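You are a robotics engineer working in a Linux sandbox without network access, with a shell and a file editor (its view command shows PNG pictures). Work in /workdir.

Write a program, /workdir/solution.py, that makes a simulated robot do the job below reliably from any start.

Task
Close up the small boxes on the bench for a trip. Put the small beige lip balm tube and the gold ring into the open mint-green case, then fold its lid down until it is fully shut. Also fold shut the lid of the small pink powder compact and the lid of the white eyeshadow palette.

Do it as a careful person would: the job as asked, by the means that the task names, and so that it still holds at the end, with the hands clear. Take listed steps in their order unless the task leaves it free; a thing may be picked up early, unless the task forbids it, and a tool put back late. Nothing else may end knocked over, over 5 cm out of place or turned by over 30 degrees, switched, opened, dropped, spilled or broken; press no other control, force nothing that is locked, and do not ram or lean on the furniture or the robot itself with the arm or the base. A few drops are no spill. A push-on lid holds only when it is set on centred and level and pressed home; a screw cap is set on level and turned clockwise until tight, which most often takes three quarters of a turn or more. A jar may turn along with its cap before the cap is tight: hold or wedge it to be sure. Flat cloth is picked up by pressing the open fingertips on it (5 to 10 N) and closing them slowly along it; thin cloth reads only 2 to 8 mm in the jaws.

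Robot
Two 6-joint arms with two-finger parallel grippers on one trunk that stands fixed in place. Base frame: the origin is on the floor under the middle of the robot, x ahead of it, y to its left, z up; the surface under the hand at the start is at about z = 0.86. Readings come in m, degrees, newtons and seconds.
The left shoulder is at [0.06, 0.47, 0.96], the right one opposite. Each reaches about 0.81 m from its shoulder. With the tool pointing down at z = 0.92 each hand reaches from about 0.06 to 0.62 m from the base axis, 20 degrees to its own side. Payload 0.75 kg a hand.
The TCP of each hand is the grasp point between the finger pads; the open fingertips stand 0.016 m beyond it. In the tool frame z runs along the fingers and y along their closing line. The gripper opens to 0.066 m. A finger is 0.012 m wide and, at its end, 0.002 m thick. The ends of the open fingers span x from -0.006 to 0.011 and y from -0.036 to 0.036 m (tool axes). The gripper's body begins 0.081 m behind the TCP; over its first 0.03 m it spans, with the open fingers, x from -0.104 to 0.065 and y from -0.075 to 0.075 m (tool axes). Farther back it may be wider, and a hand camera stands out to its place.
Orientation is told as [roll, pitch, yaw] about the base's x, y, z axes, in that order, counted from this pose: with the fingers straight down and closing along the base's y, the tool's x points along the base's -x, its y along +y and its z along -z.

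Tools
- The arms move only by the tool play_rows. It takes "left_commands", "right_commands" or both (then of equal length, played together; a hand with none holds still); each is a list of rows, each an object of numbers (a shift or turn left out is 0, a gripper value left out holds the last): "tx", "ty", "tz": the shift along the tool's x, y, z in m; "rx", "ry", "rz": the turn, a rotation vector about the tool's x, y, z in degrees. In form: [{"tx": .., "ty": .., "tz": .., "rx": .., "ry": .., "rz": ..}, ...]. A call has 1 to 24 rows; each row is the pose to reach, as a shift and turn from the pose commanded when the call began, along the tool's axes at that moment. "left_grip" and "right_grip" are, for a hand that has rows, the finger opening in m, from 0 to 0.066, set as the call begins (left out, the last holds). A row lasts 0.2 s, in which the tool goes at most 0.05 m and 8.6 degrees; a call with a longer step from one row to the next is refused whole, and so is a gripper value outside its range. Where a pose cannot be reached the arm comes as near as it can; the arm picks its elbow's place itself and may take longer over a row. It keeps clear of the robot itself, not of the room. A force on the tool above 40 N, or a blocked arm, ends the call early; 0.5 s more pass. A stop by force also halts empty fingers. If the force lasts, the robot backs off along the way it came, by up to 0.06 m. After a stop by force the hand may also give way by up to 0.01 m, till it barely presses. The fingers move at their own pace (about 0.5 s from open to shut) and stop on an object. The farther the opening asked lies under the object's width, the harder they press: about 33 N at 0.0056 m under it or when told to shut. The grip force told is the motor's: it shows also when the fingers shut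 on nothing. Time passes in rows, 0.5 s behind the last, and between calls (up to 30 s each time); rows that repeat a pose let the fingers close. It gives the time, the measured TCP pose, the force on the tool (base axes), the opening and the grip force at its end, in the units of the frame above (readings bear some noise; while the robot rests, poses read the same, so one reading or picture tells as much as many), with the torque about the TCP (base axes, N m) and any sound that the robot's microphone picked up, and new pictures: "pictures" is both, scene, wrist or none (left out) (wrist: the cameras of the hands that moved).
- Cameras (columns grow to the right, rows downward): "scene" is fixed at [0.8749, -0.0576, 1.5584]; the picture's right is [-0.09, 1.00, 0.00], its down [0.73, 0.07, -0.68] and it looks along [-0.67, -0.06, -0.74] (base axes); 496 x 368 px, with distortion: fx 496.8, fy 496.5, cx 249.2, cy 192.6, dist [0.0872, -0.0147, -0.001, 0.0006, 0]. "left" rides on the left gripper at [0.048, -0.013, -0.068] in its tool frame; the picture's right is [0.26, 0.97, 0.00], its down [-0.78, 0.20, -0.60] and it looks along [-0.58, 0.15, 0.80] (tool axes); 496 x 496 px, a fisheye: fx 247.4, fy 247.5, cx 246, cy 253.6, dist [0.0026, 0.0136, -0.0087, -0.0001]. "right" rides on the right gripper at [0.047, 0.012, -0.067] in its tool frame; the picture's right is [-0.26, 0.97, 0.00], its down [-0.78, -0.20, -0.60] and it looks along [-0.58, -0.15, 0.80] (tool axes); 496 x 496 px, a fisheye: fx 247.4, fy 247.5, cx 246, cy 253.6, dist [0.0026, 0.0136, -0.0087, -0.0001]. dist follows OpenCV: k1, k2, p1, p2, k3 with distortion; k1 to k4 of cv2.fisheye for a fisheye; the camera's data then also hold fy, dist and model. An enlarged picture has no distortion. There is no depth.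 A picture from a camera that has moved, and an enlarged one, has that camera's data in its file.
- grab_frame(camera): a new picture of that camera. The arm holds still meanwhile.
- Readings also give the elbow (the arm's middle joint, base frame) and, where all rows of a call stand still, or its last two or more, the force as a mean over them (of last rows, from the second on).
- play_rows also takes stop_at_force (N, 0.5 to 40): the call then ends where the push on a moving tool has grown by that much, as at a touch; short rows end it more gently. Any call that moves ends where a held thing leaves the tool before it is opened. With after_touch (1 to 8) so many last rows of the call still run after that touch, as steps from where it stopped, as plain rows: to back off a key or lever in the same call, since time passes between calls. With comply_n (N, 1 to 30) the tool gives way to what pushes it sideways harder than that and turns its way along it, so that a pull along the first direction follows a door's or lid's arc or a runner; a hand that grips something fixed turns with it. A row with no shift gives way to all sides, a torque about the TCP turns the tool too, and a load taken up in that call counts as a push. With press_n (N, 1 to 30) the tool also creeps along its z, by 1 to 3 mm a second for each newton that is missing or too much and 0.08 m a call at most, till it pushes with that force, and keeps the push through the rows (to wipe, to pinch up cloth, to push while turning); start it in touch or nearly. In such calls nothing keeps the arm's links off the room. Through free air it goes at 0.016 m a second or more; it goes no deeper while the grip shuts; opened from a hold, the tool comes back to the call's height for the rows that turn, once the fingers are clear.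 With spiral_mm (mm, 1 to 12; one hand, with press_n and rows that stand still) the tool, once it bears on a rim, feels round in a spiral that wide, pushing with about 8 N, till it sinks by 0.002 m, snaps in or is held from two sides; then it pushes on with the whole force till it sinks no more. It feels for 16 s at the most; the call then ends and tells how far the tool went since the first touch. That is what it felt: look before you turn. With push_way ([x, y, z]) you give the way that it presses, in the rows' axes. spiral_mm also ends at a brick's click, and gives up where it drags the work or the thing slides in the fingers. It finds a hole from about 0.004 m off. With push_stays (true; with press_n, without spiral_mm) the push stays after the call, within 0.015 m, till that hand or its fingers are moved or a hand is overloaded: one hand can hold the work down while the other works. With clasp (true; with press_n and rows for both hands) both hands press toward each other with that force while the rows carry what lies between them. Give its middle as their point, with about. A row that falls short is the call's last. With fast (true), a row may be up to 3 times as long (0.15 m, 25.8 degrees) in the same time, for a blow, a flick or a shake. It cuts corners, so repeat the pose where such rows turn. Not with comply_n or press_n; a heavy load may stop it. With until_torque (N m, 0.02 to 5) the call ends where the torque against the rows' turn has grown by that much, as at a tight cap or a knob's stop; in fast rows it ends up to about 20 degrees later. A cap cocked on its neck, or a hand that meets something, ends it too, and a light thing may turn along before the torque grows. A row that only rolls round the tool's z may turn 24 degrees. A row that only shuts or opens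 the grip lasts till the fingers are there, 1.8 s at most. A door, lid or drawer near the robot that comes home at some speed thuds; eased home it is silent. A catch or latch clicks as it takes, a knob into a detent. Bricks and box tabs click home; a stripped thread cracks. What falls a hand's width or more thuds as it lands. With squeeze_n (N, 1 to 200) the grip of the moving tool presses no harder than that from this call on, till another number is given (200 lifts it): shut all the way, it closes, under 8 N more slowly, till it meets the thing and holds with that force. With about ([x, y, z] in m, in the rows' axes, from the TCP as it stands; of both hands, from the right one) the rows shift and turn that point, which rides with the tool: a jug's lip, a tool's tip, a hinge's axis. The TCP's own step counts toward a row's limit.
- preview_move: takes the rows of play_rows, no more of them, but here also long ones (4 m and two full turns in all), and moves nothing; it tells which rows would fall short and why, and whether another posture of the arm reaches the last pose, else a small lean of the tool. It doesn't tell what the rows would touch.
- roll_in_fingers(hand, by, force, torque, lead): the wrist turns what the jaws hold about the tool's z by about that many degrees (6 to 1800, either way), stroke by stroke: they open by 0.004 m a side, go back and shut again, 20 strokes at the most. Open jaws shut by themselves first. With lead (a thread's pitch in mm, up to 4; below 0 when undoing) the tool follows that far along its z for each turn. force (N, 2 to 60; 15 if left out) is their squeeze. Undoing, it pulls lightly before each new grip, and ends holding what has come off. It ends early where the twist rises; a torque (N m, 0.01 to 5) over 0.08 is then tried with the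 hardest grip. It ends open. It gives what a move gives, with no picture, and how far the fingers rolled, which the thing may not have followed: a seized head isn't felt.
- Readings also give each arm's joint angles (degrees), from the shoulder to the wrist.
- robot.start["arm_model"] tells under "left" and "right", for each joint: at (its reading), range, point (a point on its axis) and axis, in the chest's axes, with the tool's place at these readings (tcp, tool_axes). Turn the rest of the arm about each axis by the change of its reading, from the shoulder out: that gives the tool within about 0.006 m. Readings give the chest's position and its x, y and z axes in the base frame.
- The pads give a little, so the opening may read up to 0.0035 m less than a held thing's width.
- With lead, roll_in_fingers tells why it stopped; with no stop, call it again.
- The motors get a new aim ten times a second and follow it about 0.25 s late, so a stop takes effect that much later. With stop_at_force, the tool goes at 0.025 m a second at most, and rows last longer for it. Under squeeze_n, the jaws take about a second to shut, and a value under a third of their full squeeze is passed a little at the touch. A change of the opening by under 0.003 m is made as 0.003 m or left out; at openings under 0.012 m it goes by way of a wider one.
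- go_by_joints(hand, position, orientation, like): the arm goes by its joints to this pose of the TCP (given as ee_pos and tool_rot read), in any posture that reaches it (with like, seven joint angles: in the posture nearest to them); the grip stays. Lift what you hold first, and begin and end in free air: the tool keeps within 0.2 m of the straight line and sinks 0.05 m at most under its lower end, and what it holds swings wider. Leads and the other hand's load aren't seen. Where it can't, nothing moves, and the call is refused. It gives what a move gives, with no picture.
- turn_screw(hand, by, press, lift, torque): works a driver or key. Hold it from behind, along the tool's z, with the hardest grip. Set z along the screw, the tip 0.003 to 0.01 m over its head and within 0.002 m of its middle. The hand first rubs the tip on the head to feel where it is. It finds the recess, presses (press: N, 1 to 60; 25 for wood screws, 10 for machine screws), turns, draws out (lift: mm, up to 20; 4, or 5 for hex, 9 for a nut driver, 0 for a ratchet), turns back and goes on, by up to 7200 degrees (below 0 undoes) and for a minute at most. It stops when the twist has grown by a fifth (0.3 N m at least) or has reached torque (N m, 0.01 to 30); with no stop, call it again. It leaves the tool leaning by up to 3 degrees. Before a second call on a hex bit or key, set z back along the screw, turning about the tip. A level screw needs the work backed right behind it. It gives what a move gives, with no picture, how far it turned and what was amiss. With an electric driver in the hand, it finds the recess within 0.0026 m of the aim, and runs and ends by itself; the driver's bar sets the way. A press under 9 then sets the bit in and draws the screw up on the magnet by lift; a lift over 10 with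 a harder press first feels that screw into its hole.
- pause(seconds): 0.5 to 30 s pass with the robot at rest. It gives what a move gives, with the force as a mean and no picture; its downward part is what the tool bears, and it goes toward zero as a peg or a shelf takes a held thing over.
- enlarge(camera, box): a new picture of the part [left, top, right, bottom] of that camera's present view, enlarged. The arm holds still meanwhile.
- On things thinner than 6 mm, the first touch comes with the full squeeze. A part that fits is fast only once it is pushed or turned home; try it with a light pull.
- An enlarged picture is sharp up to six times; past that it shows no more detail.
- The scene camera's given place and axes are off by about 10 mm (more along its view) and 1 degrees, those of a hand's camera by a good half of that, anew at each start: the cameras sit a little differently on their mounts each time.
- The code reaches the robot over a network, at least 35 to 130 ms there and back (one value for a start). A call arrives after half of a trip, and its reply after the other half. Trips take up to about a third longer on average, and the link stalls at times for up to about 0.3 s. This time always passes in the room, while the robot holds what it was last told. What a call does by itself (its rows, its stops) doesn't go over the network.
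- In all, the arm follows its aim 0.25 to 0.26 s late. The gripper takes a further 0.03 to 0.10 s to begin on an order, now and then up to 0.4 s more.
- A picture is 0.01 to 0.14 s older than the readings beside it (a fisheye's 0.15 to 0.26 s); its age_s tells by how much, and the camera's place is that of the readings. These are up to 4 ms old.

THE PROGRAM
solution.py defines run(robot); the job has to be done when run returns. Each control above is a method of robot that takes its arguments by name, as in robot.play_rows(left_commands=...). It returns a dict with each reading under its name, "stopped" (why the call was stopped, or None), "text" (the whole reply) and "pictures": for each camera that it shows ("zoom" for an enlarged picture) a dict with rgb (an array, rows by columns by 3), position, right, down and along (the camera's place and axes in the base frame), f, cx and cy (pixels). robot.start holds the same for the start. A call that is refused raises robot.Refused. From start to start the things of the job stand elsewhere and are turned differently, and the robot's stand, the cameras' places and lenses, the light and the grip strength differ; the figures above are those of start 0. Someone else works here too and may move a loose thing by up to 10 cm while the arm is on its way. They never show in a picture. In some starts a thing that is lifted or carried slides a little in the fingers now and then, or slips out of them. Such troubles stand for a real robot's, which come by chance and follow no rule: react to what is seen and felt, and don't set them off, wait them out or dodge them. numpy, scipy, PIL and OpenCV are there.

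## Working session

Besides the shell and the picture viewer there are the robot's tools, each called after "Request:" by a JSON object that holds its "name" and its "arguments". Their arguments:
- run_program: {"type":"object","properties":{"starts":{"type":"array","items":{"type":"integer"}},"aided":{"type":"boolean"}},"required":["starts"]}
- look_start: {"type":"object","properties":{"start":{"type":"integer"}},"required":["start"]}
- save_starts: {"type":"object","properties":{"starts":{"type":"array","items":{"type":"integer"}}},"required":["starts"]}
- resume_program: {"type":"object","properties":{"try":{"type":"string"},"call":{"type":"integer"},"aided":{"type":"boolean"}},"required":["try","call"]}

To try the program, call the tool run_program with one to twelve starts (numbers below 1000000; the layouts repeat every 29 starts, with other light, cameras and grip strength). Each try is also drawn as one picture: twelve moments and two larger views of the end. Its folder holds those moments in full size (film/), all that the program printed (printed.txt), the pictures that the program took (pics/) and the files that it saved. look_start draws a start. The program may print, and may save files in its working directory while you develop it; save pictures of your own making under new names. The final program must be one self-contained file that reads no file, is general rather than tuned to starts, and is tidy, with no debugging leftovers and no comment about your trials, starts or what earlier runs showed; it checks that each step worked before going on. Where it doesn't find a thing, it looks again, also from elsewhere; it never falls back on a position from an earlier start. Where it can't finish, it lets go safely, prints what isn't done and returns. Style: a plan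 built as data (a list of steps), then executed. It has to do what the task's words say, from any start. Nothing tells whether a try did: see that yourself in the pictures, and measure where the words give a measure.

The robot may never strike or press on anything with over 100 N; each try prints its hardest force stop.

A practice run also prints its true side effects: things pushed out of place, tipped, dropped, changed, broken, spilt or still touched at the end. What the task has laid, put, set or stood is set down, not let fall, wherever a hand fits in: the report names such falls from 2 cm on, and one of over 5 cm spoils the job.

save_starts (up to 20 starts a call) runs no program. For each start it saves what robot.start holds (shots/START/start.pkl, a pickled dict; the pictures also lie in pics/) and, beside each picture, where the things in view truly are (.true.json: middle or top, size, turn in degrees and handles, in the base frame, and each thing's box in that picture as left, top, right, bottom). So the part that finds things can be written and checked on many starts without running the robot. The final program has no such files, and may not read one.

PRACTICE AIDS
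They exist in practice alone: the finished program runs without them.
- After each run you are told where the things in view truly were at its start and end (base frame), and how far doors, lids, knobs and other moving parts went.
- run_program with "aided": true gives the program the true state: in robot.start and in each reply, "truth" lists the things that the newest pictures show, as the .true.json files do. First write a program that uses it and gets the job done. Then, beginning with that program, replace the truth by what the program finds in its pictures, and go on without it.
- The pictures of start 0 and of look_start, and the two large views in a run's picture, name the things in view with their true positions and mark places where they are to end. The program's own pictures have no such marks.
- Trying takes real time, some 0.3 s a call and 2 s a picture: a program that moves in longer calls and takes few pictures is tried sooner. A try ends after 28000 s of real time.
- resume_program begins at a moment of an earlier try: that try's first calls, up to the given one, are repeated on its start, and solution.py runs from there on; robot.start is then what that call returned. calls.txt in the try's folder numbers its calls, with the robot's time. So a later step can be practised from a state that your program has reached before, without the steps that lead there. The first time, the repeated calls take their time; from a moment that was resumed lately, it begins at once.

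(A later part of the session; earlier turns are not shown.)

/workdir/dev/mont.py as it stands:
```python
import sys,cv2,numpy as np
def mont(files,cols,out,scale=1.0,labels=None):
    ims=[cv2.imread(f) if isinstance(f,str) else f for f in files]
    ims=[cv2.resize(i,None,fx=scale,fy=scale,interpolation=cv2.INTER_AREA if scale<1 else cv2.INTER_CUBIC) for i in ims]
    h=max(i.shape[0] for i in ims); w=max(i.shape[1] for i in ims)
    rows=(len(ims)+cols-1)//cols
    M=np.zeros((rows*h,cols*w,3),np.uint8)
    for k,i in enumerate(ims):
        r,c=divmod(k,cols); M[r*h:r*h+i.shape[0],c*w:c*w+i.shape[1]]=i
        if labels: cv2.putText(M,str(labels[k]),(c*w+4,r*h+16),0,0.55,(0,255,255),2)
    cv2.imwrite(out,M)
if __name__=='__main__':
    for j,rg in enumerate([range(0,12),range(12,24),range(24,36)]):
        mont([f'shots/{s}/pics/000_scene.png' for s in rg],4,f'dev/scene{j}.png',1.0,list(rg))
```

```bash
cd /workdir; cat src/30_vision.py src/40_bench.py
```

```text
# ---------------------------------------------------------------- pictures

@dataclass
class Outline:
    """Points on a thing's expected edges, with the part, pixel, outward normal and cue of each."""
    points: np.ndarray
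    part: np.ndarray
    on_lid: np.ndarray
    pixels: np.ndarray
    normals: np.ndarray
    cues: np.ndarray

    def only(self, keep):
        return Outline(*(column[keep] for column in vars(self).values()))

    def __len__(self):
        return len(self.points)


class Picture:
    """A hand camera's picture: its lens, and colour cues taken relative to the bench's wood."""

    CUES = ('green', 'pale', 'pink', 'beige', 'gold', 'not gold', 'red', 'light', 'dark', 'finger')
    WIDEST = np.radians(60)

    def __init__(self, shot):
        self.rgb = np.asarray(shot['rgb'], np.float32)
        self.focal = np.array((shot['f'], shot['fy']))
        self.centre = np.array((shot['cx'], shot['cy']))
        self.lens = np.r_[np.asarray(shot['dist'])[::-1], 1]
        axes = Rotation.from_matrix(np.c_[shot['right'], shot['down'], shot['along']])
        self.stated = frame(axes.as_matrix(), shot['position'])
        rows, columns = np.indices(self.rgb.shape[:2])
        self.clear = np.hypot(columns - self.centre[0], rows - self.centre[1]) < self.WIDEST * shot['f']

        smooth = cv2.GaussianBlur(self.rgb, (0, 0), 0.7) + 4
        redness, blueness = (np.log(smooth[..., k] / smooth[..., 1]) for k in (0, 2))
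        wooden = (redness > 0.12) & (redness < 0.5) & (blueness < -0.2) & (smooth[..., 1] > 60) & self.clear
        wood = np.median(self.rgb[wooden if wooden.any() else self.clear], axis=0)
        r, g, b = np.moveaxis(self.rgb / wood, 2, 0)
        self.redness = redness - np.log((wood[0] + 4) / (wood[1] + 4))
        self.blueness = blueness - np.log((wood[2] + 4) / (wood[1] + 4))
        self.light = (r + g + b) / 3
        pale = (self.blueness + 0.1 * np.log(self.light + 0.02)) / 0.22
        pink = (self.blueness + 0.6 * self.redness + 0.1 * np.log(self.light + 0.02)) / 0.18
        beige = (b - (r + g) / 2 + 0.3 * self.light) / 0.2
        gold = -(self.blueness - self.redness / 2) / 0.25
        self.cues = np.float32([(g - r) / 0.45, pale, pink, beige, gold, -gold, self.redness / 0.4,
                                self.light / 0.5, -self.light / 0.5, -np.minimum(self.light, 0.75) / 0.3])

    def project(self, camera, points):
        rays = (np.asarray(points) - camera[:3, 3]) @ camera[:3, :3]
        aside = np.linalg.norm(rays[..., :2], axis=-1, keepdims=True) + 1e-12
        angle = np.arctan2(aside, rays[..., 2:])
        bend = np.polyval(self.lens, np.minimum(angle, 1.3) ** 2)
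        return self.centre + self.focal * rays[..., :2] * angle * bend / aside

    def ray(self, camera, pixel):
        offset = (pixel - self.centre) / self.focal
        angles = np.linspace(0, 1.3, 60)
        angle = np.interp(np.linalg.norm(offset), angles * np.polyval(self.lens, angles ** 2), angles)
        return camera[:3, :3] @ np.r_[np.sin(angle) * unit(offset + 1e-12), np.cos(angle)]

    def lookup(self, image, pixels, *channel):
        columns = np.clip(np.rint(pixels[..., 0]).astype(int), 0, self.rgb.shape[1] - 1)
        rows = np.clip(np.rint(pixels[..., 1]).astype(int), 0, self.rgb.shape[0] - 1)
        return image[(*channel, rows, columns)]

    def shows(self, pixels):
        inside = (pixels > 3).all(axis=-1) & (pixels < np.array(self.rgb.shape[1::-1]) - 4).all(axis=-1)
        return inside & self.lookup(self.clear, pixels)

    def hide(self, camera, solid):
        """Leaves out what lies behind a solid, such as a finger."""
        rim = self.project(camera, Silhouette(solid, camera[:3, 3]).samples(0.01)[0])
        mask = cv2.fillPoly(np.zeros(self.clear.shape, np.uint8), [np.int32(np.rint(rim))], 1)
        self.clear &= cv2.dilate(mask, np.ones((9, 9), np.uint8)) == 0

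    def outline(self, camera, parts, frames, spacing=0.011):
        """The edges of these parts that no other of them hides or runs into."""
        eye = camera[:3, 3]
        shapes = [Silhouette(place(frames[part.on_lid], part.points), eye) for part in parts]
        lid_between = (place(np.linalg.inv(frames[1]), eye)[2] > 0)
        columns = []
        for number, (part, shape) in enumerate(zip(parts, shapes)):
            points, outward = shape.samples(spacing)
            beside = points + outward * 0.014 * np.linalg.norm(points - eye, axis=1, keepdims=True)
            keep = np.ones(len(points), bool)
            for other, cover in zip(parts, shapes):
                merges = part.solid and other.solid and other is not part and other.cue == part.cue
                if merges or (not part.solid and other.on_lid and lid_between):
                    keep &= ~cover.covers(beside)
            into_part = np.linalg.inv(frames[part.on_lid])
            own = part.lit_edge(place(into_part, points), place(into_part, eye))
            points = place(frames[part.on_lid], own)
            pixels = self.project(camera, points)
            along = self.project(camera, points + 1e-4 * np.cross(outward, unit(points - eye))) - pixels
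            normals = unit(along[:, ::-1] * (-1, 1))
            columns.append([column[keep] for column in (
                own, np.full(len(own), number), np.full(len(own), part.on_lid), pixels, normals,
                np.full(len(own), self.CUES.index(part.cue)))])
        return Outline(*map(np.concatenate, zip(*columns)))

    def best_shift(self, outline, reach):
        """How well the outline matches at its best shift of up to `reach` pixels, and that shift."""
        length = len(outline)
        outline = outline.only(np.linspace(0, len(outline) - 1, min(len(outline), 110)).astype(int))
        steps = np.arange(-reach, reach + 1, 2)
        shifts = np.stack(np.meshgrid(steps, steps), axis=-1).reshape(-1, 1, 2)
        pixels = outline.pixels + shifts
        inner, outer = (self.lookup(self.cues, pixels + side * outline.normals, outline.cues) for side in (-2, 2))
        match = length * (self.shows(pixels) * (np.clip(inner - outer, -0.3, 1) - 0.2)).mean(axis=1)
        return match.max(), shifts[match.argmax(), 0]

    def edges(self, outline, reach):
        """For each point of an outline, the pixel of the strongest edge near it, and whether there is one."""
        offsets = np.arange(-reach - 3, reach + 3.1, 0.5)
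        pixels = outline.pixels[:, None] + outline.normals[:, None] * offsets[:, None]
        channel = np.broadcast_to(outline.cues[:, None], pixels.shape[:2])
        profile = map_coordinates(self.cues, [channel, pixels[..., 1], pixels[..., 0]], order=1, mode='nearest')
        fall = -7 * gaussian_filter1d(profile, 2, axis=1, order=1)
        nearness = np.exp(-0.5 * (offsets / reach) ** 2) * (np.abs(offsets) <= reach)
        peak = np.clip((fall * nearness).argmax(axis=1), 1, len(offsets) - 2)
        before, top, after = (fall[np.arange(len(peak)), peak + k] for k in (-1, 0, 1))
        between = np.clip((before - after) / np.minimum(2 * (before - 2 * top + after), -1e-6), -1, 1)
        found = outline.pixels + outline.normals * (offsets[peak] + between / 2)[:, None]
        return found, (top > 0.25) & (top >= np.maximum(before, after)) & self.shows(found)

    def sign_map(self, sign):
        """Where the picture has the colour that gives a thing away."""
        blur = cv2.GaussianBlur(self.light, (0, 0), 8)
        return self.clear & {
            'green': (self.redness < -0.38) & (self.blueness < 0.4) & (self.light > 0.4),
            'pink': (self.blueness > 0.14) & (self.blueness < 0.42) & (self.redness > -0.09) & (self.light > 0.6),
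            'pale': (self.blueness > 0.2) & (self.redness > -0.3) & (self.redness < 0.2),
            'beige': (self.blueness > 0.1) & (self.redness > -0.3) & (self.light > np.maximum(blur + 0.08, 0.9)),
            'gold': self.blueness - cv2.GaussianBlur(self.blueness, (0, 0), 8) < -0.13,
        }[sign]


HIT = 1.5


@dataclass
class Fit:
    """An estimate after a picture, and how far it is from the one before, in squared standard deviations.

    For each part it counts the outline's points: all of them, those in view, and those that lie on an edge.
    """
    mean: np.ndarray
    cov: np.ndarray
    surprise: float
    expected: np.ndarray
    seen: np.ndarray
    hits: np.ndarray

    @property
    def share(self):
        return self.hits.sum() / max(self.seen.sum(), 1)

    @property
    def evidence(self):
        return 2 * self.hits.sum() - self.seen.sum()


def fit(picture, mean, cov, active, scene, parts, start, reaches, wanted=None):
    """Moves a Gaussian estimate, from `start` on, until the parts' outline lies on the picture's edges.

    `scene(state)` gives the camera's pose and the parts' frames; only the `active` entries bear on it.
    """
    def misfit(state, outline, found):
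        camera, frames = scene(state)
        points = np.where(outline.on_lid[:, None], place(frames[1], outline.points), place(frames[0], outline.points))
        return ((picture.project(camera, points) - found) * outline.normals).sum(axis=1)

    prior = np.linalg.inv(cov[np.ix_(active, active)])
    state = start.copy()
    for reach in reaches:
        camera, frames = scene(state)
        whole = picture.outline(camera, parts, frames)
        outline = whole.only(picture.shows(whole.pixels) & (wanted(whole) if wanted else True))
        if len(outline) < 12:
            return Fit(mean, cov, np.inf, *np.zeros((3, len(parts))))
        found, usable = picture.edges(outline, reach)
        errors = misfit(state, outline, found)
        slopes = np.transpose([(misfit(state + 1e-5 * np.eye(len(state))[k], outline, found) - errors) / 1e-5
                               for k in active])
        step = np.zeros(len(active))
        for _ in range(4):
            weights = usable / (1 + ((errors + slopes @ step) / max(reach / 4, 0.6)) ** 2) / max(reach / 3, 1.2) ** 2
            information = prior + slopes.T @ (slopes * weights[:, None])
            step = -np.linalg.solve(information, prior @ (state - mean)[active] + slopes.T @ (weights * errors))
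        state[active] += step
    hits = usable & (np.abs(errors + slopes @ step) < HIT)
    change = (state - mean)[active]
    gain = cov[:, active] @ prior
    cov = cov - gain @ (cov[np.ix_(active, active)] - np.linalg.inv(information)) @ gain.T
    counts = [np.bincount(numbers, minlength=len(parts)) for numbers in (whole.part, outline.part, outline.part[hits])]
    return Fit(mean + gain @ change, (cov + cov.T) / 2, change @ prior @ change, *counts)


# ---------------------------------------------------------------- what is known of the bench

def alike(where, other, slack):
    """Whether two places of a thing are much the same."""
    apart = where - other
    return np.linalg.norm(apart[:2]) < slack and np.cos(np.radians(apart[2])) > 0.8 and abs(apart[3]) < 15


class Bench:
    """One joint estimate of the bench's height, the things' places and the errors of the arms' joints."""

    HEIGHT, OPEN_LID = 0.86, 100
    OFFSET_SPREAD = np.array((1.5, 1.0, 1.0, 3.0, 3.0, 3.0))
    PLAY_SPREAD = np.array((0.15, 0.4, 0.4, 0.2, 0.35, 0.3))
    MOVED_SPREAD = np.array((0.03, 0.03, 20, 8))

    def __init__(self, sides):
        spreads = {'height': [0.003]}
        for side in sides:
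            spreads[side, 'offset'], spreads[side, 'play'] = self.OFFSET_SPREAD, self.PLAY_SPREAD
        spreads.update({thing: self.MOVED_SPREAD for thing in THINGS})
        ends = np.cumsum([len(spread) for spread in spreads.values()])
        self.slot = {key: np.arange(end - len(spreads[key]), end) for key, end in zip(spreads, ends)}
        self.cov = np.diag(np.concatenate(list(spreads.values())) ** 2)
        self.mean = np.zeros(len(self.cov))
        self.mean[0] = self.HEIGHT
        self.mean[[self.slot[box][3] for box in BOXES]] = self.OPEN_LID
        self.known = set()

    @property
    def height(self):
        return self.mean[0]

    def where(self, thing):
        return self.mean[self.slot[thing]]

    def body(self, thing):
        return thing.frames(self.where(thing), self.height)[0]

    def clearance(self, points, but=None):
        """How near these points come to the things on the bench."""
        nearest = 1.0
        for thing in self.known - {but}:
            if np.linalg.norm(points[:, :2] - self.where(thing)[:2], axis=1).min() < thing.size.max():
                own = [place(np.linalg.inv(pose), points) for pose in thing.frames(self.where(thing), self.height)]
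                nearest = min([nearest] + [part.distance(own[part.on_lid]).min() for part in thing.parts if part.solid])
        return nearest

    def joint_error(self, side, state=None):
        state = self.mean if state is None else state
        return state[self.slot[side, 'offset']] + state[self.slot[side, 'play']]

    def loosen_play(self, side, travel):
        """The further a joint has turned, the less its last seen play holds."""
        slot, kept = self.slot[side, 'play'], np.ones(len(self.mean))
        kept[slot] = 0.95 * np.exp(-np.abs(travel) / 8)
        self.mean = self.mean * kept
        self.cov = self.cov * np.outer(kept, kept)
        self.cov[slot, slot] += (1 - kept[slot] ** 2) * self.PLAY_SPREAD ** 2

    def unsettle(self, thing):
        """A thing that was touched may have shifted."""
        self.cov[self.slot[thing], self.slot[thing]] += (self.MOVED_SPREAD / 4) ** 2

    def _view(self, arm, thing):
        def scene(state):
            return arm.camera(state), thing.frames(state[self.slot[thing]], state[0])
        return scene

    def _on_bench(self, camera, picture, pixel, height):
        ray = picture.ray(camera, pixel)
        return (camera[:3, 3] + ray * (self.height + height - camera[2, 3]) / min(ray[2], -0.05))[:2]

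    def in_view(self, arm, picture, thing):
        """The share of the thing's expected outline that the picture shows."""
        camera, frames = self._view(arm, thing)(self.mean)
        return picture.shows(picture.outline(camera, thing.parts, frames).pixels).mean()

    def _clues(self, arm, picture, thing):
        """Places on the bench near the camera that have the thing's colour, the likeliest first."""
        camera, spots = arm.camera(self.mean), []
        heat = cv2.GaussianBlur(np.float32(picture.sign_map(thing.sign)), (0, 0), 150 * thing.size[:2].min() + 2)
        while heat.max() > 0.04 and len(spots) < 8:
            peak = cv2.minMaxLoc(heat)[3]
            spot = self._on_bench(camera, picture, peak, thing.size[2])
            away = np.linalg.norm(np.r_[spot, self.height] - camera[:3, 3])
            cv2.circle(heat, peak, int(np.clip(130 * thing.size[0] / away, 16, 45)), 0, -1)
            if np.linalg.norm(spot - camera[:2, 3]) < 0.27:
                spots.append(spot)
        return spots

    def _match(self, arm, picture, thing, guesses, slack, afresh):
        """Tries guesses at a thing's place, each shifted by up to `slack`, and fits the best of them."""
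        slot, scene, camera = self.slot[thing], self._view(arm, thing), arm.camera(self.mean)
        ranked = []
        for guess in guesses:
            middle = np.r_[guess[:2], self.height + thing.size[2]]
            outline = picture.outline(camera, thing.parts, thing.frames(guess, self.height))
            reach = 2 * int(min(picture.focal[0] * slack / np.linalg.norm(middle - camera[:3, 3]), 36) / 2 + 1)
            score, shift = picture.best_shift(outline, reach)
            spot = self._on_bench(camera, picture, picture.project(camera, middle) + shift, thing.size[2])
            ranked.append((score, np.r_[spot, guess[2:]]))
        active = np.r_[0, self.slot[arm.side, 'offset'], self.slot[arm.side, 'play'], slot]
        loose = self.cov.copy()
        loose[slot], loose[:, slot] = 0, 0
        loose[slot, slot] = self.MOVED_SPREAD ** 2
        distinct, fits = [], []
        for _, guess in sorted(ranked, key=lambda entry: -entry[0]):
            if len(distinct) < 6 and not any(alike(guess, other, slack) for other in distinct):
                distinct.append(guess)
        for guess in distinct:
            start = self.mean.copy()
            start[slot] = guess
            fits.append(fit(picture, start, loose, active, scene, thing.parts, start, (10, 8, 6, 4, 3, 3)))
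        self.dbg = fits
        fits = [found for found in fits if self._convincing(picture, thing, scene, found, afresh)]
        if not fits:
            return False
        best = max(fits, key=lambda found: found.evidence)
        if thing in self.known:
            best.mean[slot[2]] += 360 * round((self.mean - best.mean)[slot[2]] / 360)
            unmoved = fit(picture, self.mean, self.cov, active, scene, thing.parts, best.mean, (3, 3))
            if unmoved.share > best.share - 0.04 and unmoved.surprise < best.surprise + 20:
                best = unmoved
        self.mean, self.cov = best.mean, best.cov
        self.known.add(thing)
        return True

    def _convincing(self, picture, thing, scene, found, afresh):
        """Whether enough of the outline was met, and the colours and the lid's angle suit the thing."""
        in_view = found.seen.sum() > (0.7 if afresh else 0.4) * found.expected.sum()
        if not in_view or found.share < (0.72 if thing in BOXES else 0.6) or found.surprise > 50:
            return False
        camera, frames = scene(found.mean)

        def colours(points):
            pixels = picture.project(camera, place(frames[0], points))
            return [picture.lookup(image, pixels) for image in (picture.redness, picture.blueness, picture.light)]

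        if thing is RING:
            return colours(thing.parts[2].points.mean(axis=0))[0] > 0.2
        if thing is TUBE:
            red, blue, light = np.sort(colours(np.linspace((-0.02, 0, 0.015), (0.02, 0, 0.015), 9)))
            plain = light[1] > 0.7 * light[-1] and light[4] > 0.9 and blue[-2] - blue[1] < 0.22 and 0.06 < blue[4] < 0.45
            red_around, blue_around, _ = colours(plate(0.075, 0.05, 0.024, 0.004))
            on_wood = ((red_around > red[4] + 0.04) & (blue_around < blue[4] - 0.05)).mean() > 0.7
            return plain and (not afresh or on_wood and found.share > 0.76)
        supported = (found.hits >= 0.45 * found.seen - 3).all()
        lid_seen = found.hits[1] > 0.3 * found.expected[1]
        return supported and (lid_seen or not afresh) and -6 < found.mean[self.slot[thing]][3] < 125

    def follow(self, arm, picture, thing, lid_angles=None):
        """Finds a known thing near where it was."""
        if thing not in self.known or self.in_view(arm, picture, thing) < 0.4:
            return False
        x, y, heading, lid = self.where(thing)
        guesses = [np.array((x, y, heading + swing, angle)) for swing in (0, -8, 8) for angle in lid_angles or (lid,)]
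        return self._match(arm, picture, thing, guesses, 0.02, afresh=False)

    def search(self, arm, picture, thing, lid_angles=None):
        """Finds a thing anywhere in the picture, turned any way."""
        guesses = [np.r_[spot, heading, angle] for spot in self._clues(arm, picture, thing)
                   for heading in range(0, 360, 15) for angle in lid_angles or (self.where(thing)[3],)]
        return self._match(arm, picture, thing, guesses, 0.45 * thing.size[:2].max(), afresh=True)
```

```bash
cd /workdir; cat src/50_arm.py src/60_work.py
```

```text
# ---------------------------------------------------------------- the arms

class Arm:
    """One arm. Its poses are true ones: the readings, corrected by the estimated joint errors."""

    TURNING = [0, 1, 3, 4, 5, 6]
    LEAST_ELBOW = 24
    EASY_STRETCH, SAFE_STRETCH = 0.55, 0.585

    def __init__(self, robot, side, bench, readings):
        self.robot, self.side, self.bench, self.readings = robot, side, bench, readings
        model = robot.start['arm_model'][side]
        chest = frame(np.transpose(readings['chest axes']), readings['chest position'])
        self.zero, self.limits, points, axes = (np.array(model[key], float)[self.TURNING]
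                                                for key in ('at', 'range', 'point', 'axis'))
        self.limits += (3, -3)
        self.limits[2, 0] = self.LEAST_ELBOW
        self.points, self.axes = place(chest, points), unit(axes @ chest[:3, :3].T)
        self.tool = chest @ frame(Rotation.from_matrix(np.transpose(model['tool_axes'])).as_matrix(), model['tcp'])
        self.shoulder, self.wrist = self.points[1], place(np.linalg.inv(self.tool), self.points[4])
        self.mount = np.linalg.inv(self.read_pose) @ Picture(robot.start['pictures'][side]).stated
        self.mount_known = False
        self.load = None
        self.joints_at_picture = self.joints

    # readings

    @property
    def joints(self):
        return np.array(self.readings[self.side + '_joint angles'])[self.TURNING]

    @property
    def opening(self):
        return self.readings[self.side + '_opening']

    @property
    def read_pose(self):
        rotation = Rotation.from_euler('xyz', self.readings[self.side + '_tool_rot'], degrees=True).as_matrix()
        return frame(rotation * (-1, 1, -1), self.readings[self.side + '_ee_pos'])

    @property
    def pose(self):
        return self.correction(self.joints) @ self.read_pose

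    def camera(self, state):
        return self.correction(self.joints, state) @ self.read_pose @ self.mount

    # kinematics

    def links(self, joints):
        poses = [np.eye(4)]
        for axis, point, angle in zip(self.axes, self.points, joints - self.zero):
            rotation = turn(axis, angle)
            poses.append(poses[-1] @ frame(rotation, point - rotation @ point))
        return poses

    def forward(self, joints):
        return self.links(joints)[-1] @ self.tool

    def correction(self, joints, state=None):
        return self.forward(joints + self.bench.joint_error(self.side, state)) @ np.linalg.inv(self.forward(joints))

    def solve(self, pose, seed=None):
        """The joint readings that give this pose, and whether they lie within the arm's easy range."""
        error = self.bench.joint_error(self.side)
        joints = self.natural(pose) if seed is None else seed + error
        for _ in range(25):
            links = self.links(joints)
            now = links[-1] @ self.tool
            miss = (step_between(now, pose).reshape(2, 3) @ now[:3, :3].T * [[300], [1]]).ravel()
            if np.abs(miss).max() < 0.02:
                break
            axes = np.array([link[:3, :3] @ axis for link, axis in zip(links, self.axes)])
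            levers = now[:3, 3] - [place(link, point) for link, point in zip(links, self.points)]
            slopes = np.c_[np.radians(300) * np.cross(axes, levers), axes].T
            step = np.linalg.solve(slopes.T @ slopes + 1e-3 * np.eye(6), slopes.T @ miss)
            joints = joints + step * min(1, 30 / np.abs(step).max())
            joints[2] = max(joints[2], 6)
        joints = (joints - error + 180) % 360 - 180
        within = (joints > self.limits[:, 0]).all() and (joints < self.limits[:, 1]).all()
        return joints, bool(within and np.abs(miss).max() < 0.1)

    def natural(self, pose):
        """An elbow-up posture that points at the pose."""
        reach = pose[:3, 3] - self.points[0]
        waist = np.degrees(np.arctan2(reach[1], reach[0])) * self.axes[0, 2]
        joints = np.array((waist, 10, 70, 0, 90, 0))
        across = self.forward(joints)[:3, :2].T @ pose[:3, 1]
        joints[5] = np.degrees(np.arctan2(-across[0], across[1])) * np.sign(self.axes[5] @ self.tool[:3, 2])
        return joints

    def strain(self, pose):
        """A cost that grows as a pose takes the arm toward its full stretch."""
        stretch = np.linalg.norm(place(pose, self.wrist) - self.shoulder)
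        return (max(stretch - self.EASY_STRETCH, 0) / 0.02) ** 2 + 100 * (stretch > self.SAFE_STRETCH + 0.012)

    def raised(self, pose, height):
        """The pose at this height or higher, drawn in toward the shoulder if it would be out of reach there."""
        if pose[2, 3] >= height:
            return pose
        pose = shifted(pose, Z * (height - pose[2, 3]))
        span = place(pose, self.wrist) - self.shoulder
        excess = np.linalg.norm(span[:2]) - np.sqrt(self.SAFE_STRETCH ** 2 - span[2] ** 2)
        return shifted(pose, -max(excess, 0) * unit(span * (1, 1, 0)))

    # pictures

    def picture(self, shot=None):
        """A new picture with the fingers left out. The first one also tells how the camera truly sits."""
        picture = Picture(shot or self.robot.grab_frame(camera=self.side)['pictures'][self.side])
        if not self.mount_known and self.opening > 0.06:
            self.find_mount(picture)
        for side in (1, -1):
            picture.hide(self.mount, finger(side, self.opening))
        self.bench.loosen_play(self.side, self.joints - self.joints_at_picture)
        self.joints_at_picture = self.joints
        return picture

    def find_mount(self, picture):
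        parts = [Part(finger(side, self.opening, FINGER_SECTIONS[:2]), 'finger') for side in (1, -1)]

        def scene(state):
            return self.mount @ nudge(state), (np.eye(4), np.eye(4))

        def near_tips(outline):
            return outline.points[:, 2] > -0.02

        cov = np.diag([0.005] * 3 + [0.35] * 3) ** 2
        found = fit(picture, np.zeros(6), cov, np.arange(6), scene, parts, np.zeros(6),
                    (45, 30, 20, 12, 8, 5, 3, 3), near_tips)
        if found.share > 0.7:
            self.mount, self.mount_known = scene(found.mean)[0], True

    # motion

    def send(self, rows, grip=None, **options):
        if grip is not None:
            options[self.side + '_grip'] = float(grip)
        reply = self.robot.play_rows(**{self.side + '_commands': rows}, **options)
        self.readings.update(reply)
        if reply['stopped']:
            raise Trouble(reply['stopped'])
        return reply

    def play(self, poses, grip=None):
        """Plays one call of rows through these poses."""
        start, joints, rows = self.read_pose, self.joints, []
        for pose in poses:
            joints = self.solve(pose, joints)[0]
            step = step_between(start, np.linalg.inv(self.correction(joints)) @ pose)
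            rows.append(dict(zip(('tx', 'ty', 'tz', 'rx', 'ry', 'rz'), map(float, step))))
        self.send(rows, grip)

    def trace(self, waypoints, pace=0.03, grip=None):
        """Goes straight from waypoint to waypoint, at most `pace` metres a row."""
        poses = way_through([self.pose, *waypoints], pace)
        for first in range(0, len(poses), 24):
            self.play(poses[first:first + 24], grip)

    def settle(self, pose, within=0.0015):
        """Goes to a pose near by, and works off what the soft joints leave of the move."""
        for _ in range(4):
            miss = step_between(self.pose, pose)
            if np.linalg.norm(miss[:3]) < within and np.linalg.norm(miss[3:]) < 1.2:
                return
            self.trace([pose], pace=0.012)
        if np.linalg.norm(step_between(self.pose, pose)[:3]) > 0.006:
            raise Trouble('the hand does not get to its place')

    def swing(self, pose, floor, grip=None):
        """Goes by the joints to a pose, with the TCP no lower than `floor` on the way."""
        start, goal = self.joints, self.solve(pose)[0]
        error, count = self.bench.joint_error(self.side), int(np.abs(goal - start).max() / 5) + 1
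        way = [self.forward(joints + error) for joints in np.linspace(start, goal, count + 1)[1:]]
        self.trace([self.raised(pose, floor) for pose in way], 0.04, grip)

    def bear_down(self, force, rows=8):
        """Presses straight down."""
        return self.send([{}] * rows, press_n=force, push_way=(-self.read_pose[2, :3]).tolist())

    def touch_down(self, deepest):
        """Feels its way down until something bears the hand."""
        while self.pose[2, 3] > deepest:
            before = self.pose[2, 3]
            self.bear_down(3)
            if before - self.pose[2, 3] < 0.0015:
                return
        raise Trouble('nothing is where the hand was to touch down')

    def set_fingers(self, opening, **options):
        self.send([{}] * 4, opening, **options)


# ---------------------------------------------------------------- the work

@dataclass
class Option:
    """One way to do something: an arm, the poses that it takes, and how much speaks against it."""
    arm: Arm
    poses: list
    awkwardness: float

    @property
    def cost(self):
        return self.awkwardness + max(map(self.arm.strain, self.poses))


def cheapest(options):
    for option in sorted(options, key=lambda option: option.cost):
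        if option.cost < 100 and all(option.arm.solve(pose)[1] for pose in option.poses):
            return option
    raise Trouble('no hand can get there')


def crowding(clearance):
    """A cost for coming this near to something."""
    return (max(0.008 - clearance, 0) / 0.003) ** 2 + 100 * (clearance < -0.003)


@dataclass
class Load:
    """A thing in the fingers: its pose in the tool's axes, and the tool's pose where it was taken."""
    thing: Thing
    hold: np.ndarray
    taken_at: np.ndarray

    @property
    def points(self):
        return place(self.hold, self.thing.points)


class Worker:
    """The two arms at the bench, and what they can do there."""

    TRAVEL = 0.175
    STATIONS = ((0.38, -0.08), (0.38, 0.1), (0.42, -0.26), (0.42, 0.26), (0.27, -0.1), (0.27, 0.12), (0.5, -0.08),
                (0.5, 0.1), (0.28, -0.3), (0.28, 0.32), (0.54, -0.36), (0.54, 0.36))
    CASE_FLOOR = 0.004

    def __init__(self, robot):
        readings = dict(robot.start)
        self.bench = Bench(('left', 'right'))
        self.arms = [Arm(robot, side, self.bench, readings) for side in ('left', 'right')]
        for arm in self.arms:
            arm.picture(robot.start['pictures'][arm.side])
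        self.stowed = {}
        self.attempt = 0

    # getting about

    def rise(self, arm):
        floor = self.bench.height + self.TRAVEL
        if arm.pose[2, 3] < floor - 0.01:
            arm.trace([arm.raised(arm.pose, floor)])
        return floor

    def park(self, arm):
        pose = frame(attitude(0), (arm.shoulder[0] + 0.22, 0.9 * arm.shoulder[1], self.bench.height + 0.24))
        if np.linalg.norm(arm.pose[:3, 3] - pose[:3, 3]) > 0.05:
            arm.swing(pose, self.rise(arm), WIDE_OPEN)

    def go(self, arm, pose, grip):
        """Takes a hand over everything on the bench and down to a pose, once the other hand has made way."""
        self.park(next(other for other in self.arms if other is not arm))
        floor = self.rise(arm)
        arm.swing(arm.raised(pose, floor), floor, grip)
        arm.trace([pose])

    # looking

    def view(self, spot, distance, heading=0):
        """Holds a camera toward a spot on the bench, from about this heading."""
        options = []
        for arm, swing, lean in product(self.arms, range(-60, 61, 15), (12, 20, 28, 36)):
            target = arm.mount[:3, 3] + distance * turn(Y, -10) @ Z
            pose = posed(attitude(heading + swing, lean), target, np.r_[spot, self.bench.height + 0.015])
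            options.append(Option(arm, [pose], (swing / 30) ** 2 + (lean / 25) ** 2))
        choice = cheapest(options)
        self.go(choice.arm, choice.poses[0], WIDE_OPEN)
        return choice.arm

    def look(self, arm, wanted, lid_angles=None, around=False):
        """Takes a picture and brings the bench up to date; gives the picture if it shows the wanted thing."""
        picture, bench, held = arm.picture(), self.bench, arm.load and arm.load.thing
        if held:
            picture.hide(arm.mount, arm.load.points)
        seen = bench.follow(arm, picture, wanted, lid_angles) or bench.search(arm, picture, wanted, lid_angles)
        for thing in THINGS:
            if thing not in (wanted, held, *self.stowed) and not bench.follow(arm, picture, thing):
                if around and thing not in bench.known:
                    bench.search(arm, picture, thing)
        return picture if seen else None

    def find(self, thing, lid_angles=None):
        """Looks at a thing from near by, and over the whole bench if it isn't there; gives arm and picture."""
        heading, stations = (0, 25, -25)[self.attempt % 3], self.STATIONS
        if thing in self.bench.known:
            last = self.bench.where(thing)[:2].copy()
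            stations = [None, last, *sorted(stations, key=lambda spot: np.linalg.norm(spot - last))]
        for spot in stations:
            if spot is None or self.look(self.view(spot, 0.27, heading), thing, lid_angles, around=True):
                arm = self.view(self.bench.where(thing)[:2], 0.21, heading)
                picture = self.look(arm, thing, lid_angles, around=True)
                if picture:
                    return arm, picture
        raise Trouble(f'the {thing.name} is not to be seen')

    def check_place(self, arm, thing, leeway, lid_angles=None):
        """A last look at a thing that the hand is close to."""
        before = self.bench.where(thing)[:2].copy()
        if not self.look(arm, thing, lid_angles) or np.linalg.norm(self.bench.where(thing)[:2] - before) > leeway:
            raise Trouble(f'the {thing.name} is no longer where it was')

    # putting things into the case

    def grasp_pose(self, thing, swing, lean):
        """The tool's pose with its fingertips on the bench on both sides of a thing."""
        middle = place(self.bench.body(thing), Z * thing.size[2] / 2)
        pose = posed(attitude(self.bench.where(thing)[2] + swing, lean), TIP - Z * (thing.size[2] / 2 - 0.001), middle)
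        return resting(pose, gripper(0), self.bench.height)

    def placings(self, arm, load, lean):
        """Ways to set a load down in the free half of the case; each has the pose there and one above the rim."""
        body, heading = self.bench.body(CASE), self.bench.where(CASE)[2]
        taken = sum(self.stowed.values())
        middle = place(load.hold, Z * load.thing.size[2] / 2)
        points = np.vstack([gripper(load.thing.size[1] + 0.005), load.points])
        for half, ahead, swing, tip, side in product([-np.sign(taken)] if taken else (1, -1), (0, 0.004), (0, -12, 12),
                                                     (0, 8), (0, -10, 10, -20, 20)):
            pose = posed(attitude(heading + swing, lean + tip, side), middle, place(body, (ahead, half * 0.017, 0)))
            pose = resting(pose, points, self.bench.height + self.CASE_FLOOR)
            above = shifted(pose, Z * (CASE.size[2] - self.CASE_FLOOR + 0.008))
            clearance = self.bench.clearance(place(pose, points), but=load.thing)
            yield Option(arm, [pose, above], crowding(clearance) + (swing / 20) ** 2 + (tip / 7) ** 2 + (side / 12) ** 2)

    def pick(self, thing):
        """Takes a thing with the hand and the lean that also suit the case; gives both."""
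        bench, opening, options = self.bench, thing.size[1] + 0.026, {}
        for arm, lean in product(self.arms, (12, 18, 24)):
            pose = self.grasp_pose(thing, 0, lean)
            load = Load(thing, np.linalg.inv(pose) @ bench.body(thing), pose)
            later = min(option.cost for option in self.placings(arm, load, lean))
            for swing in thing.grasps:
                pose = self.grasp_pose(thing, swing, lean)
                turning = 1 - np.cos(np.radians(bench.where(thing)[2] + swing - bench.where(CASE)[2]))
                cost = later + turning + (lean / 24) ** 2 + crowding(bench.clearance(place(pose, gripper(opening)), thing))
                options[swing, lean, arm] = Option(arm, [pose, shifted(pose, Z * 0.06)], cost)
        choice = cheapest(options.values())
        swing, lean, arm = next(key for key, option in options.items() if option is choice)
        self.go(arm, choice.poses[1], WIDE_OPEN)
        self.check_place(arm, thing, 0.03)
        arm.settle(shifted(self.grasp_pose(thing, swing, lean), Z * 0.028), within=0.003)
        self.check_place(arm, thing, 0.012)
        pose = self.grasp_pose(thing, swing, lean)
        arm.set_fingers(opening)
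        arm.settle(shifted(pose, Z * 0.008))
        arm.touch_down(pose[2, 3] - 0.015)
        self.note('down', arm, pose)
        arm.set_fingers(0, squeeze_n=15)
        arm.set_fingers(0)
        arm.load = Load(thing, np.linalg.inv(pose) @ bench.body(thing), pose)
        self.check_hold(arm)
        return arm, lean

    def check_hold(self, arm):
        if not -0.006 < arm.opening - arm.load.thing.size[1] < 0.006:
            raise Trouble(f'the fingers do not hold the {arm.load.thing.name}')

    def carry(self, arm, pose):
        """Takes the load across to a pose, as low as the things on the way allow."""
        points = np.vstack([gripper(arm.load.thing.size[1]), arm.load.points])
        for extra in (0, 0.045, 0.085):
            ends = [arm.raised(end, pose[2, 3] + extra) for end in (arm.pose, pose)]
            if all(self.bench.clearance(place(on_way, points), arm.load.thing) > 0.003
                   for on_way in way_through(ends, 0.01)):
                break
        arm.settle(ends[0], within=0.004)
        arm.trace([ends[1], pose], pace=0.02)
        self.check_hold(arm)

    def let_go(self, arm):
        arm.set_fingers(arm.opening + 0.008, squeeze_n=200)
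        arm.load = None

    def stow(self, thing):
        self.find(thing)
        arm, lean = self.pick(thing)
        above = cheapest(self.placings(arm, arm.load, lean)).poses[1]
        self.carry(arm, shifted(above, -0.07 * self.bench.body(CASE)[:3, 0]))
        self.note('porch', arm, above)
        self.check_place(arm, CASE, 0.03)
        self.carry(arm, cheapest(self.placings(arm, arm.load, lean)).poses[1])
        self.check_place(arm, CASE, 0.012)
        pose, above = cheapest(self.placings(arm, arm.load, lean)).poses
        arm.settle(above)
        self.note('above', arm, above)
        arm.settle(shifted(pose, Z * 0.018), within=0.002)
        arm.settle(shifted(pose, Z * 0.008))
        arm.touch_down(pose[2, 3] - 0.015)
        self.note('set', arm, pose)
        if place(arm.pose, arm.load.points)[:, 2].max() > self.bench.height + CASE.size[2]:
            raise Trouble(f'the {thing.name} does not go into the case')
        self.let_go(arm)
        self.bench.known.discard(thing)
        self.stowed[thing] = place(np.linalg.inv(self.bench.body(CASE)), pose[:3, 3])[1]
        arm.trace([shifted(pose, Z * 0.015), above], pace=0.012)

    # shutting lids

    def on_lid(self, box, rotation, angle, gap=0.0):
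        """The pose, turned so, in which the shut fingers just touch the back of a lid near its free edge."""
        lid = self.bench.body(box) @ frame(turn(Y, angle), box.pivot)
        pose = posed(rotation, TIP, place(lid, (0.012 - box.size[0], 0, box.lid_top)))
        points = place(np.linalg.inv(lid) @ pose, gripper(0))
        over_lid = (points[:, 0] > -box.size[0] - 0.003) & (np.abs(points[:, 1]) < box.size[1] / 2)
        return shifted(pose, lid[:3, 2] * (box.lid_top + gap - points[over_lid, 2].min()))

    def lid_option(self, box, angle, gap, height):
        """How best to hold the hand against a lid at this angle: the arm, and the tool's axes."""
        options = []
        for arm, swing, lean in product(self.arms, range(-60, 61, 15), range(10, 46, 7)):
            pose = self.on_lid(box, attitude(swing, lean), angle, gap)
            clearance = self.bench.clearance(place(pose, gripper(0)), but=box)
            options.append(Option(arm, [pose, shifted(pose, Z * height)],
                                  (swing / 40) ** 2 + (lean / 25) ** 2 + crowding(clearance)))
        return cheapest(options)

    def fold(self, box):
        """Reaches behind a lid and leads it down along its arc."""
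        choice = self.lid_option(box, self.bench.where(box)[3], 0.013, 0.035)
        arm, rotation = choice.arm, choice.poses[0][:3, :3]
        self.go(arm, choice.poses[1], 0)
        self.check_place(arm, box, 0.02)
        angle = self.bench.where(box)[3]
        behind = self.on_lid(box, rotation, angle, 0.013)
        arm.settle(shifted(behind, Z * 0.03), within=0.003)
        arm.settle(behind, within=0.002)
        self.note('behind', arm, behind)
        for angles in np.array_split(np.linspace(angle, 4, 21), 3):
            arm.trace([self.on_lid(box, rotation, angle) for angle in angles], pace=0.007)
            self.note('arc', arm, self.on_lid(box, rotation, angles[-1]))
        arm.trace([shifted(arm.pose, Z * 0.03)])
        self.bench.mean[self.bench.slot[box][3]] = 3
        self.bench.unsettle(box)

    def press(self, box, forces):
        """Presses a lid home near its free edge."""
        choice = self.lid_option(box, 3, 0, 0.03)
        arm, rotation = choice.arm, choice.poses[0][:3, :3]
        self.go(arm, choice.poses[1], 0)
        self.check_place(arm, box, 0.02)
        pose = self.on_lid(box, rotation, 3)
        arm.settle(shifted(pose, Z * 0.008))
        arm.touch_down(pose[2, 3] - 0.02)
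        self.note('touch', arm, pose)
        for force in forces:
            arm.bear_down(force)
            self.note(f'press {force}', arm, pose)
        arm.trace([shifted(pose, Z * 0.03)], pace=0.012)
        self.bench.unsettle(box)

    def note(self, *args):
        pass
```

```bash
cd /workdir; cat dev/build.py dev/x_common.py dev/x3.py dev/pics.py dev/rl.py
```

```text
import glob,sys
src=''.join(open(f).read() for f in sorted(glob.glob('/workdir/src/*.py')))
open('/workdir/dev/sol.py','w').write(src)
if len(sys.argv)>1:
    if sys.argv[1]=='final': open('/workdir/solution.py','w').write(src)
    else: open('/workdir/solution.py','w').write(src+'\n\n'+open('/workdir/dev/x_common.py').read()+'\n'+open(sys.argv[1]).read())
import pickle
class Tap:
    """logs every call of the robot"""
    def __init__(s,robot): s._r=robot; s.start=robot.start; s.Refused=robot.Refused; s.log=[('start',{},robot.start)]; s.truth={t['name']:t for t in robot.start.get('truth') or []}
    def __getattr__(s,n):
        def f(**kw):
            r=getattr(s._r,n)(**kw); s.log.append((n,kw,r))
            for t in r.get('truth') or []: s.truth[t['name']]=t
            ex=[l[:150] for l in r['text'].split('\n') if l and not l.startswith(('left_','right_','chest','clock','left joints','right joints'))]
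            if n!='grab_frame' and ex: print('   *',len(s.log)-1,ex)
            return r
        return f
    def save(s): pickle.dump(s.log,open('log.pkl','wb'))
np.set_printoptions(suppress=True,linewidth=200)
NAME={CASE:'denture case',COMPACT:'powder compact',PALETTE:'eyeshadow palette',TUBE:'lip balm tube',RING:'ring'}
LID={CASE:'denture case lid',COMPACT:'pink powder compact lid',PALETTE:'white eyeshadow palette lid'}
def wrap(a): return (a+180)%360-180
class Noisy(Worker):
    def __init__(s,robot): s.tap=robot; super().__init__(robot)
    def note(s,tag,arm,pose):
        e=(arm.pose[:3,3]-pose[:3,3])*1000; r=s.tap.log[-1][2]
        print(f'  [{len(s.tap.log)-1}] {tag} {arm.side} off',e.round(1),'F',arm.readings[arm.side+'_wrist_force'],'open',arm.opening,'elb',arm.joints[2])
    def look(s,arm,wanted,lid_angles=None,around=False):
        b=s.bench; st=dict(side=arm.side,mean=b.mean.copy(),cov=b.cov.copy(),known=[THINGS.index(t) for t in b.known],wanted=THINGS.index(wanted),lids=lid_angles,jp=arm.joints_at_picture,load=arm.load and (THINGS.index(arm.load.thing),arm.load.hold))
        r=super().look(arm,wanted,lid_angles,around); s.tap.log[-1][2]['state']=st; o=f'[{len(s.tap.log)-1}] look {arm.side} {wanted.name[:8]} {"ok" if r else "NO"} h{(s.bench.height-.86)*1000:.1f}'
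        for th in THINGS:
            t=s.tap.truth.get(NAME[th])
            if th in s.bench.known and t and (th is wanted or THINGS.index(th) not in st['known']):
                w=s.bench.where(th); o+=f' |{NAME[th][:3]} {(w[0]-t["centre"][0])*1000:.0f} {(w[1]-t["centre"][1])*1000:.0f} h{wrap(w[2]):.0f}'+(f' lid {w[3]:.1f}/{s.tap.truth.get(LID[th],{}).get("now")}' if th in LID else '')
        print(o); return r
def run(robot):
    robot=Tap(robot); w=Noisy(robot)
    try:
        w.find(CASE)
        for th in(TUBE,RING):
            w.stow(th); w.find(CASE)
        for box in BOXES:
            w.find(box); w.fold(box); w.find(box,(3,30,60,100))
            sd=70 if w.bench.where(box)[1]<0 else -70
            w.look(w.view(w.bench.where(box)[:2],0.17,sd),box)
            w.press(box,(8,12,16,20,24)); w.find(box)
            w.look(w.view(w.bench.where(box)[:2],0.17,sd),box)
        for a in w.arms: w.park(a)
    finally: robot.save()
import sys,glob,pickle; sys.path.insert(0,'dev')
import numpy as np
from mont import mont
run=glob.glob(f'runs/{sys.argv[1]}')[-1]; log=pickle.load(open(run+'/log.pkl','rb'))
ks=list(map(int,sys.argv[4:])) or [k for k,e in enumerate(log) if e[0]=='grab_frame']
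mont([np.uint8(list(log[k][2]['pictures'].values())[0]['rgb'])[...,::-1].copy() for k in ks],int(sys.argv[2]),'dev/m.png',float(sys.argv[3]),ks)
"""replay single looks: rl.py RUN k [k..] ; draws the picture with all hypotheses' best and prints their numbers"""
import sys; sys.path.insert(0,'dev')
from tref import *
from mont import mont
def looks(run,ks=None):
    for k,b,arm,shot,T in frames(run):
        log=looks.cache.setdefault(run,None) or pickle.load(open(run+'/log.pkl','rb')); looks.cache[run]=log
        st=log[k][2].get('state')
        if st is None or (ks and k not in ks): continue
        b.mean,b.cov,b.known=st['mean'].copy(),st['cov'].copy(),{sol.THINGS[i] for i in st['known']}; arm.joints_at_picture=st['jp']
        pic=arm.picture(shot); arm.load=st['load'] and sol.Load(sol.THINGS[st['load'][0]],st['load'][1],None)
        yield k,b,arm,pic,T,st
    looks.cache.clear()
looks.cache={}
if __name__=='__main__':
    ims=[]
    for spec in sys.argv[1:]:
        r,ks=spec.split(':')
        for k,b,arm,pic,T,st in looks(glob.glob('runs/'+r)[-1],list(map(int,ks.split(',')))):
            th=sol.THINGS[st['wanted']]
            if arm.load: pic.hide(arm.mount,arm.load.points)
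            m0=b.mean.copy(); b.dbg=[]; vis=b.in_view(arm,pic,th); ok=b.follow(arm,pic,th,st['lids']); scene=b._view(arm,th)
            print(spec,k,th.name,'vis %.2f'%vis,ok,[(round(float(f.share),2),f.hits.tolist(),f.seen.tolist(),f.expected.tolist(),round(float(f.surprise),1),(f.mean-m0)[b.slot[th]].round(3).tolist()) for f in b.dbg])
            im=np.uint8(pic.rgb[...,::-1]).copy(); cam,fr=scene(m0)
            for p in pic.outline(cam,th.parts,fr).pixels: cv2.circle(im,tuple(np.int32(p)),1,(0,0,255),-1)
            ims+=[im,draw(pic,scene,max(b.dbg,key=lambda f:f.evidence).mean if b.dbg else m0,th,496,f'{r} {k}')]
    mont(ims,4,'dev/m.png',0.8)
```

```bash
cd /workdir; ls runs/010_start3 runs/010_start3/pics | head -40; cat runs/010_start3/printed.txt | head -40; cat dev/tf.py; cat dev/tref.py; python3 dev/pics.py '010*' 4 0.75
```

```text
runs/010_start3:
calls.txt
film
film.png
log.pkl
pics
printed.txt
solution.py

runs/010_start3/pics:
000_left.json
000_left.png
000_right.json
000_right.png
000_scene.json
000_scene.png
004_right.json
004_right.png
008_right.json
008_right.png
013_right.json
013_right.png
018_right.json
018_right.png
020_right.json
020_right.png
034_right.json
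034_right.png
[4] look right mint-gre ok h-0.3 |den -2 -4 h-0 lid 100.0/100.0 |pow -3 -4 h-0 lid 101.2/100.0 |lip -2 -4 h-90 |rin 1 -4 h177
[7] look right mint-gre ok h-0.1 |den -4 -6 h-0 lid 100.0/100.0
[11] look right lip balm ok h0.2 |lip -4 -6 h-91
[15] look right lip balm ok h-0.6 |lip -4 -6 h-90
[17] look right lip balm ok h-0.8 |lip -4 -6 h-90
  [22] down right off [ 1.3 -0.   5.2] F [-3.7, -4.3, 8.3] open 0.0491 elb 99.7
  [27] porch right off [-70.2   1.7  19.6] F [-8.7, -18.5, -4.6] open 0.022 elb 70.5
[28] look right mint-gre NO h-0.8 |den -3 -6 h-1 lid 100.0/100.0
Traceback (most recent call last):
  File "solution.py", line 1101, in run
    w.stow(th); w.find(CASE)
    ~~~~~~^^^^
  File "solution.py", line 990, in stow
    self.check_place(arm, CASE, 0.03)
    ~~~~~~~~~~~~~~~~^^^^^^^^^^^^^^^^^
  File "solution.py", line 911, in check_place
    raise Trouble(f'the {thing.name} is no longer where it was')
<run_path>.Trouble: the mint-green case is no longer where it was
import sys; sys.path.insert(0,'dev')
from tr import *
def torque(a):
    j=a.joints; links=a.links(j); tcp=(links[-1]@a.tool)[:3,3]
    axes=np.array([l[:3,:3]@x for l,x in zip(links,a.axes)]); lev=tcp-[sol.place(l,p) for l,p in zip(links,a.points)]
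    return np.cross(axes,lev)@a.readings[a.side+'_wrist_force']+axes@a.readings[a.side+'_wrist_torque']
ALL=[]
for run in sys.argv[1:]:
    log=pickle.load(open(run+'/log.pkl','rb')); st=log[0][2]; b,rd,arms=setup(st); cmd={h:a.read_pose for h,a in arms.items()}; D={h:[] for h in arms}
    for k,(n,kw,r) in enumerate(log):
        if n!='play_rows': continue
        h='left' if 'left_commands' in kw else 'right'; a=arms[h]; j0=a.joints; rd.update(r)
        if 'press_n' in kw or r['stopped'] or 'out of reach' in r['text']: cmd[h]=None
        if cmd[h] is None: continue
        row=kw[h+'_commands'][-1]; cmd[h]=cmd[h]@sol.nudge(np.array([row.get(x,0) for x in('tx','ty','tz','rx','ry','rz')]))
        q=a.solve(cmd[h],a.joints)[0]; q2=a.solve(a.read_pose,a.joints)[0]; D[h].append(np.r_[q-q2,torque(a),a.joints-j0])
    for h,d in D.items():
        d=np.array(d); 
        if len(d)<4: continue
        ALL.append(d); lag,tq,mv=d[:,:6],d[:,6:12],d[:,12:]
        sl=[np.polyfit(tq[:,j],lag[:,j],1) for j in range(6)]
        print(run[5:],h[0],len(d),'deg/Nm',np.array([s[0] for s in sl]).round(2),'off',np.array([s[1] for s in sl]).round(2),'res',np.array([np.std(lag[:,j]-np.polyval(sl[j],tq[:,j])) for j in range(6)]).round(2),'fric',np.array([np.median(np.abs(tq[np.abs(mv[:,j])>1,j])) for j in range(6)]).round(2))
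d=np.vstack(ALL); im=np.full((600,1200,3),255,np.uint8)
for j in range(6):
    x,y=d[:,6+j],d[:,j]; sx,sy=np.abs(x).max(),np.abs(y).max(); ox,oy=200+400*(j%3),150+300*(j//3)
    cv2.line(im,(ox-190,oy),(ox+190,oy),(180,180,180)); cv2.line(im,(ox,oy-140),(ox,oy+140),(180,180,180)); cv2.putText(im,f'j{j} tq {sx:.2f} lag {sy:.2f}',(ox-190,oy-130),0,.5,(0,0,0))
    for a,b_,m in zip(x,y,d[:,12+j]): cv2.circle(im,(int(ox+190*a/sx),int(oy-140*b_/sy)),2,(0,0,255) if m>0.5 else (255,0,0) if m<-0.5 else (0,160,0),-1)
cv2.imwrite('dev/m.png',im)
"""reference fits from truth: sequentially calibrated bench with things pinned at truth; stores per picture the state"""
import sys,pickle; sys.path.insert(0,'dev')
import numpy as np, sol, cv2
from tr import *
def ref_fit(b,arm,pic,th,T):
    slot=b.slot[th]; w=true_where(T,th); scene=b._view(arm,th); cam=arm.camera(b.mean)
    active=np.r_[0,b.slot[arm.side,'offset'],b.slot[arm.side,'play'],slot]
    loose=b.cov.copy(); loose[slot]=0; loose[:,slot]=0; loose[slot,slot]=np.array((0.03,0.03,3,8))**2
    mid=np.r_[w[:2],b.height+th.size[2]]
    ol=pic.outline(cam,th.parts,th.frames(w,b.height)); sc,sh=pic.best_shift(ol,30)
    st=b.mean.copy(); st[slot]=np.r_[b._on_bench(cam,pic,pic.project(cam,mid)+sh,th.size[2]),w[2:]]
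    return sol.fit(pic,st,loose,active,scene,th.parts,st,(10,8,6,4,3,3)),scene
def draw(pic,scene,state,th,size=260,label=''):
    cam,fr=scene(state); ol=pic.outline(cam,th.parts,fr); ol=ol.only(pic.shows(ol.pixels))
    if len(ol)==0: return np.zeros((size,size,3),np.uint8)
    f,u=pic.edges(ol,3); hit=u&(np.abs(((f-ol.pixels)*ol.normals).sum(1))<1.1)
    c=(ol.pixels.min(0)+ol.pixels.max(0))/2; r=np.ptp(ol.pixels,axis=0).max()/2+10; s=size/2/r
    M=np.array([[s,0,size/2-s*c[0]],[0,s,size/2-s*c[1]]])
    im=cv2.warpAffine(np.uint8(pic.rgb[...,::-1]),M,(size,size),flags=cv2.INTER_CUBIC)
    for p,h in zip(ol.pixels,hit): cv2.circle(im,tuple(np.int32(np.rint(M@np.r_[p,1]))),1,(0,200,0) if h else (255,0,0),-1)
    cv2.putText(im,label,(2,12),0,0.45,(0,0,0),3); cv2.putText(im,label,(2,12),0,0.45,(0,255,255),1)
    return im
if __name__=='__main__':
    from mont import mont
    th=sol.THINGS[int(sys.argv[1])]; ims=[]; shares=[]
    for run in sys.argv[3:]:
        for k,b,arm,shot,T in frames(run):
            reset(b); pic=arm.picture(shot); keep=b.mean.copy(); b.mean[b.slot[th]]=true_where(T,th); vis=b.in_view(arm,pic,th); b.mean=keep
            if vis<0.8: continue
            f,scene=ref_fit(b,arm,pic,th,T); shares.append(f.share)
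            ims.append((f.share,draw(pic,scene,f.mean,th,label=f'{run[13:]} {k} {f.share:.2f} s{f.surprise:.0f} '+' '.join(f'{h}/{s}' for h,s in zip(f.hits,f.seen)))))
    ims.sort(key=lambda e:e[0]); print(np.sort(shares).round(2))
    mont([i for _,i in ims[:int(sys.argv[2])]],6,'dev/m.png')
```

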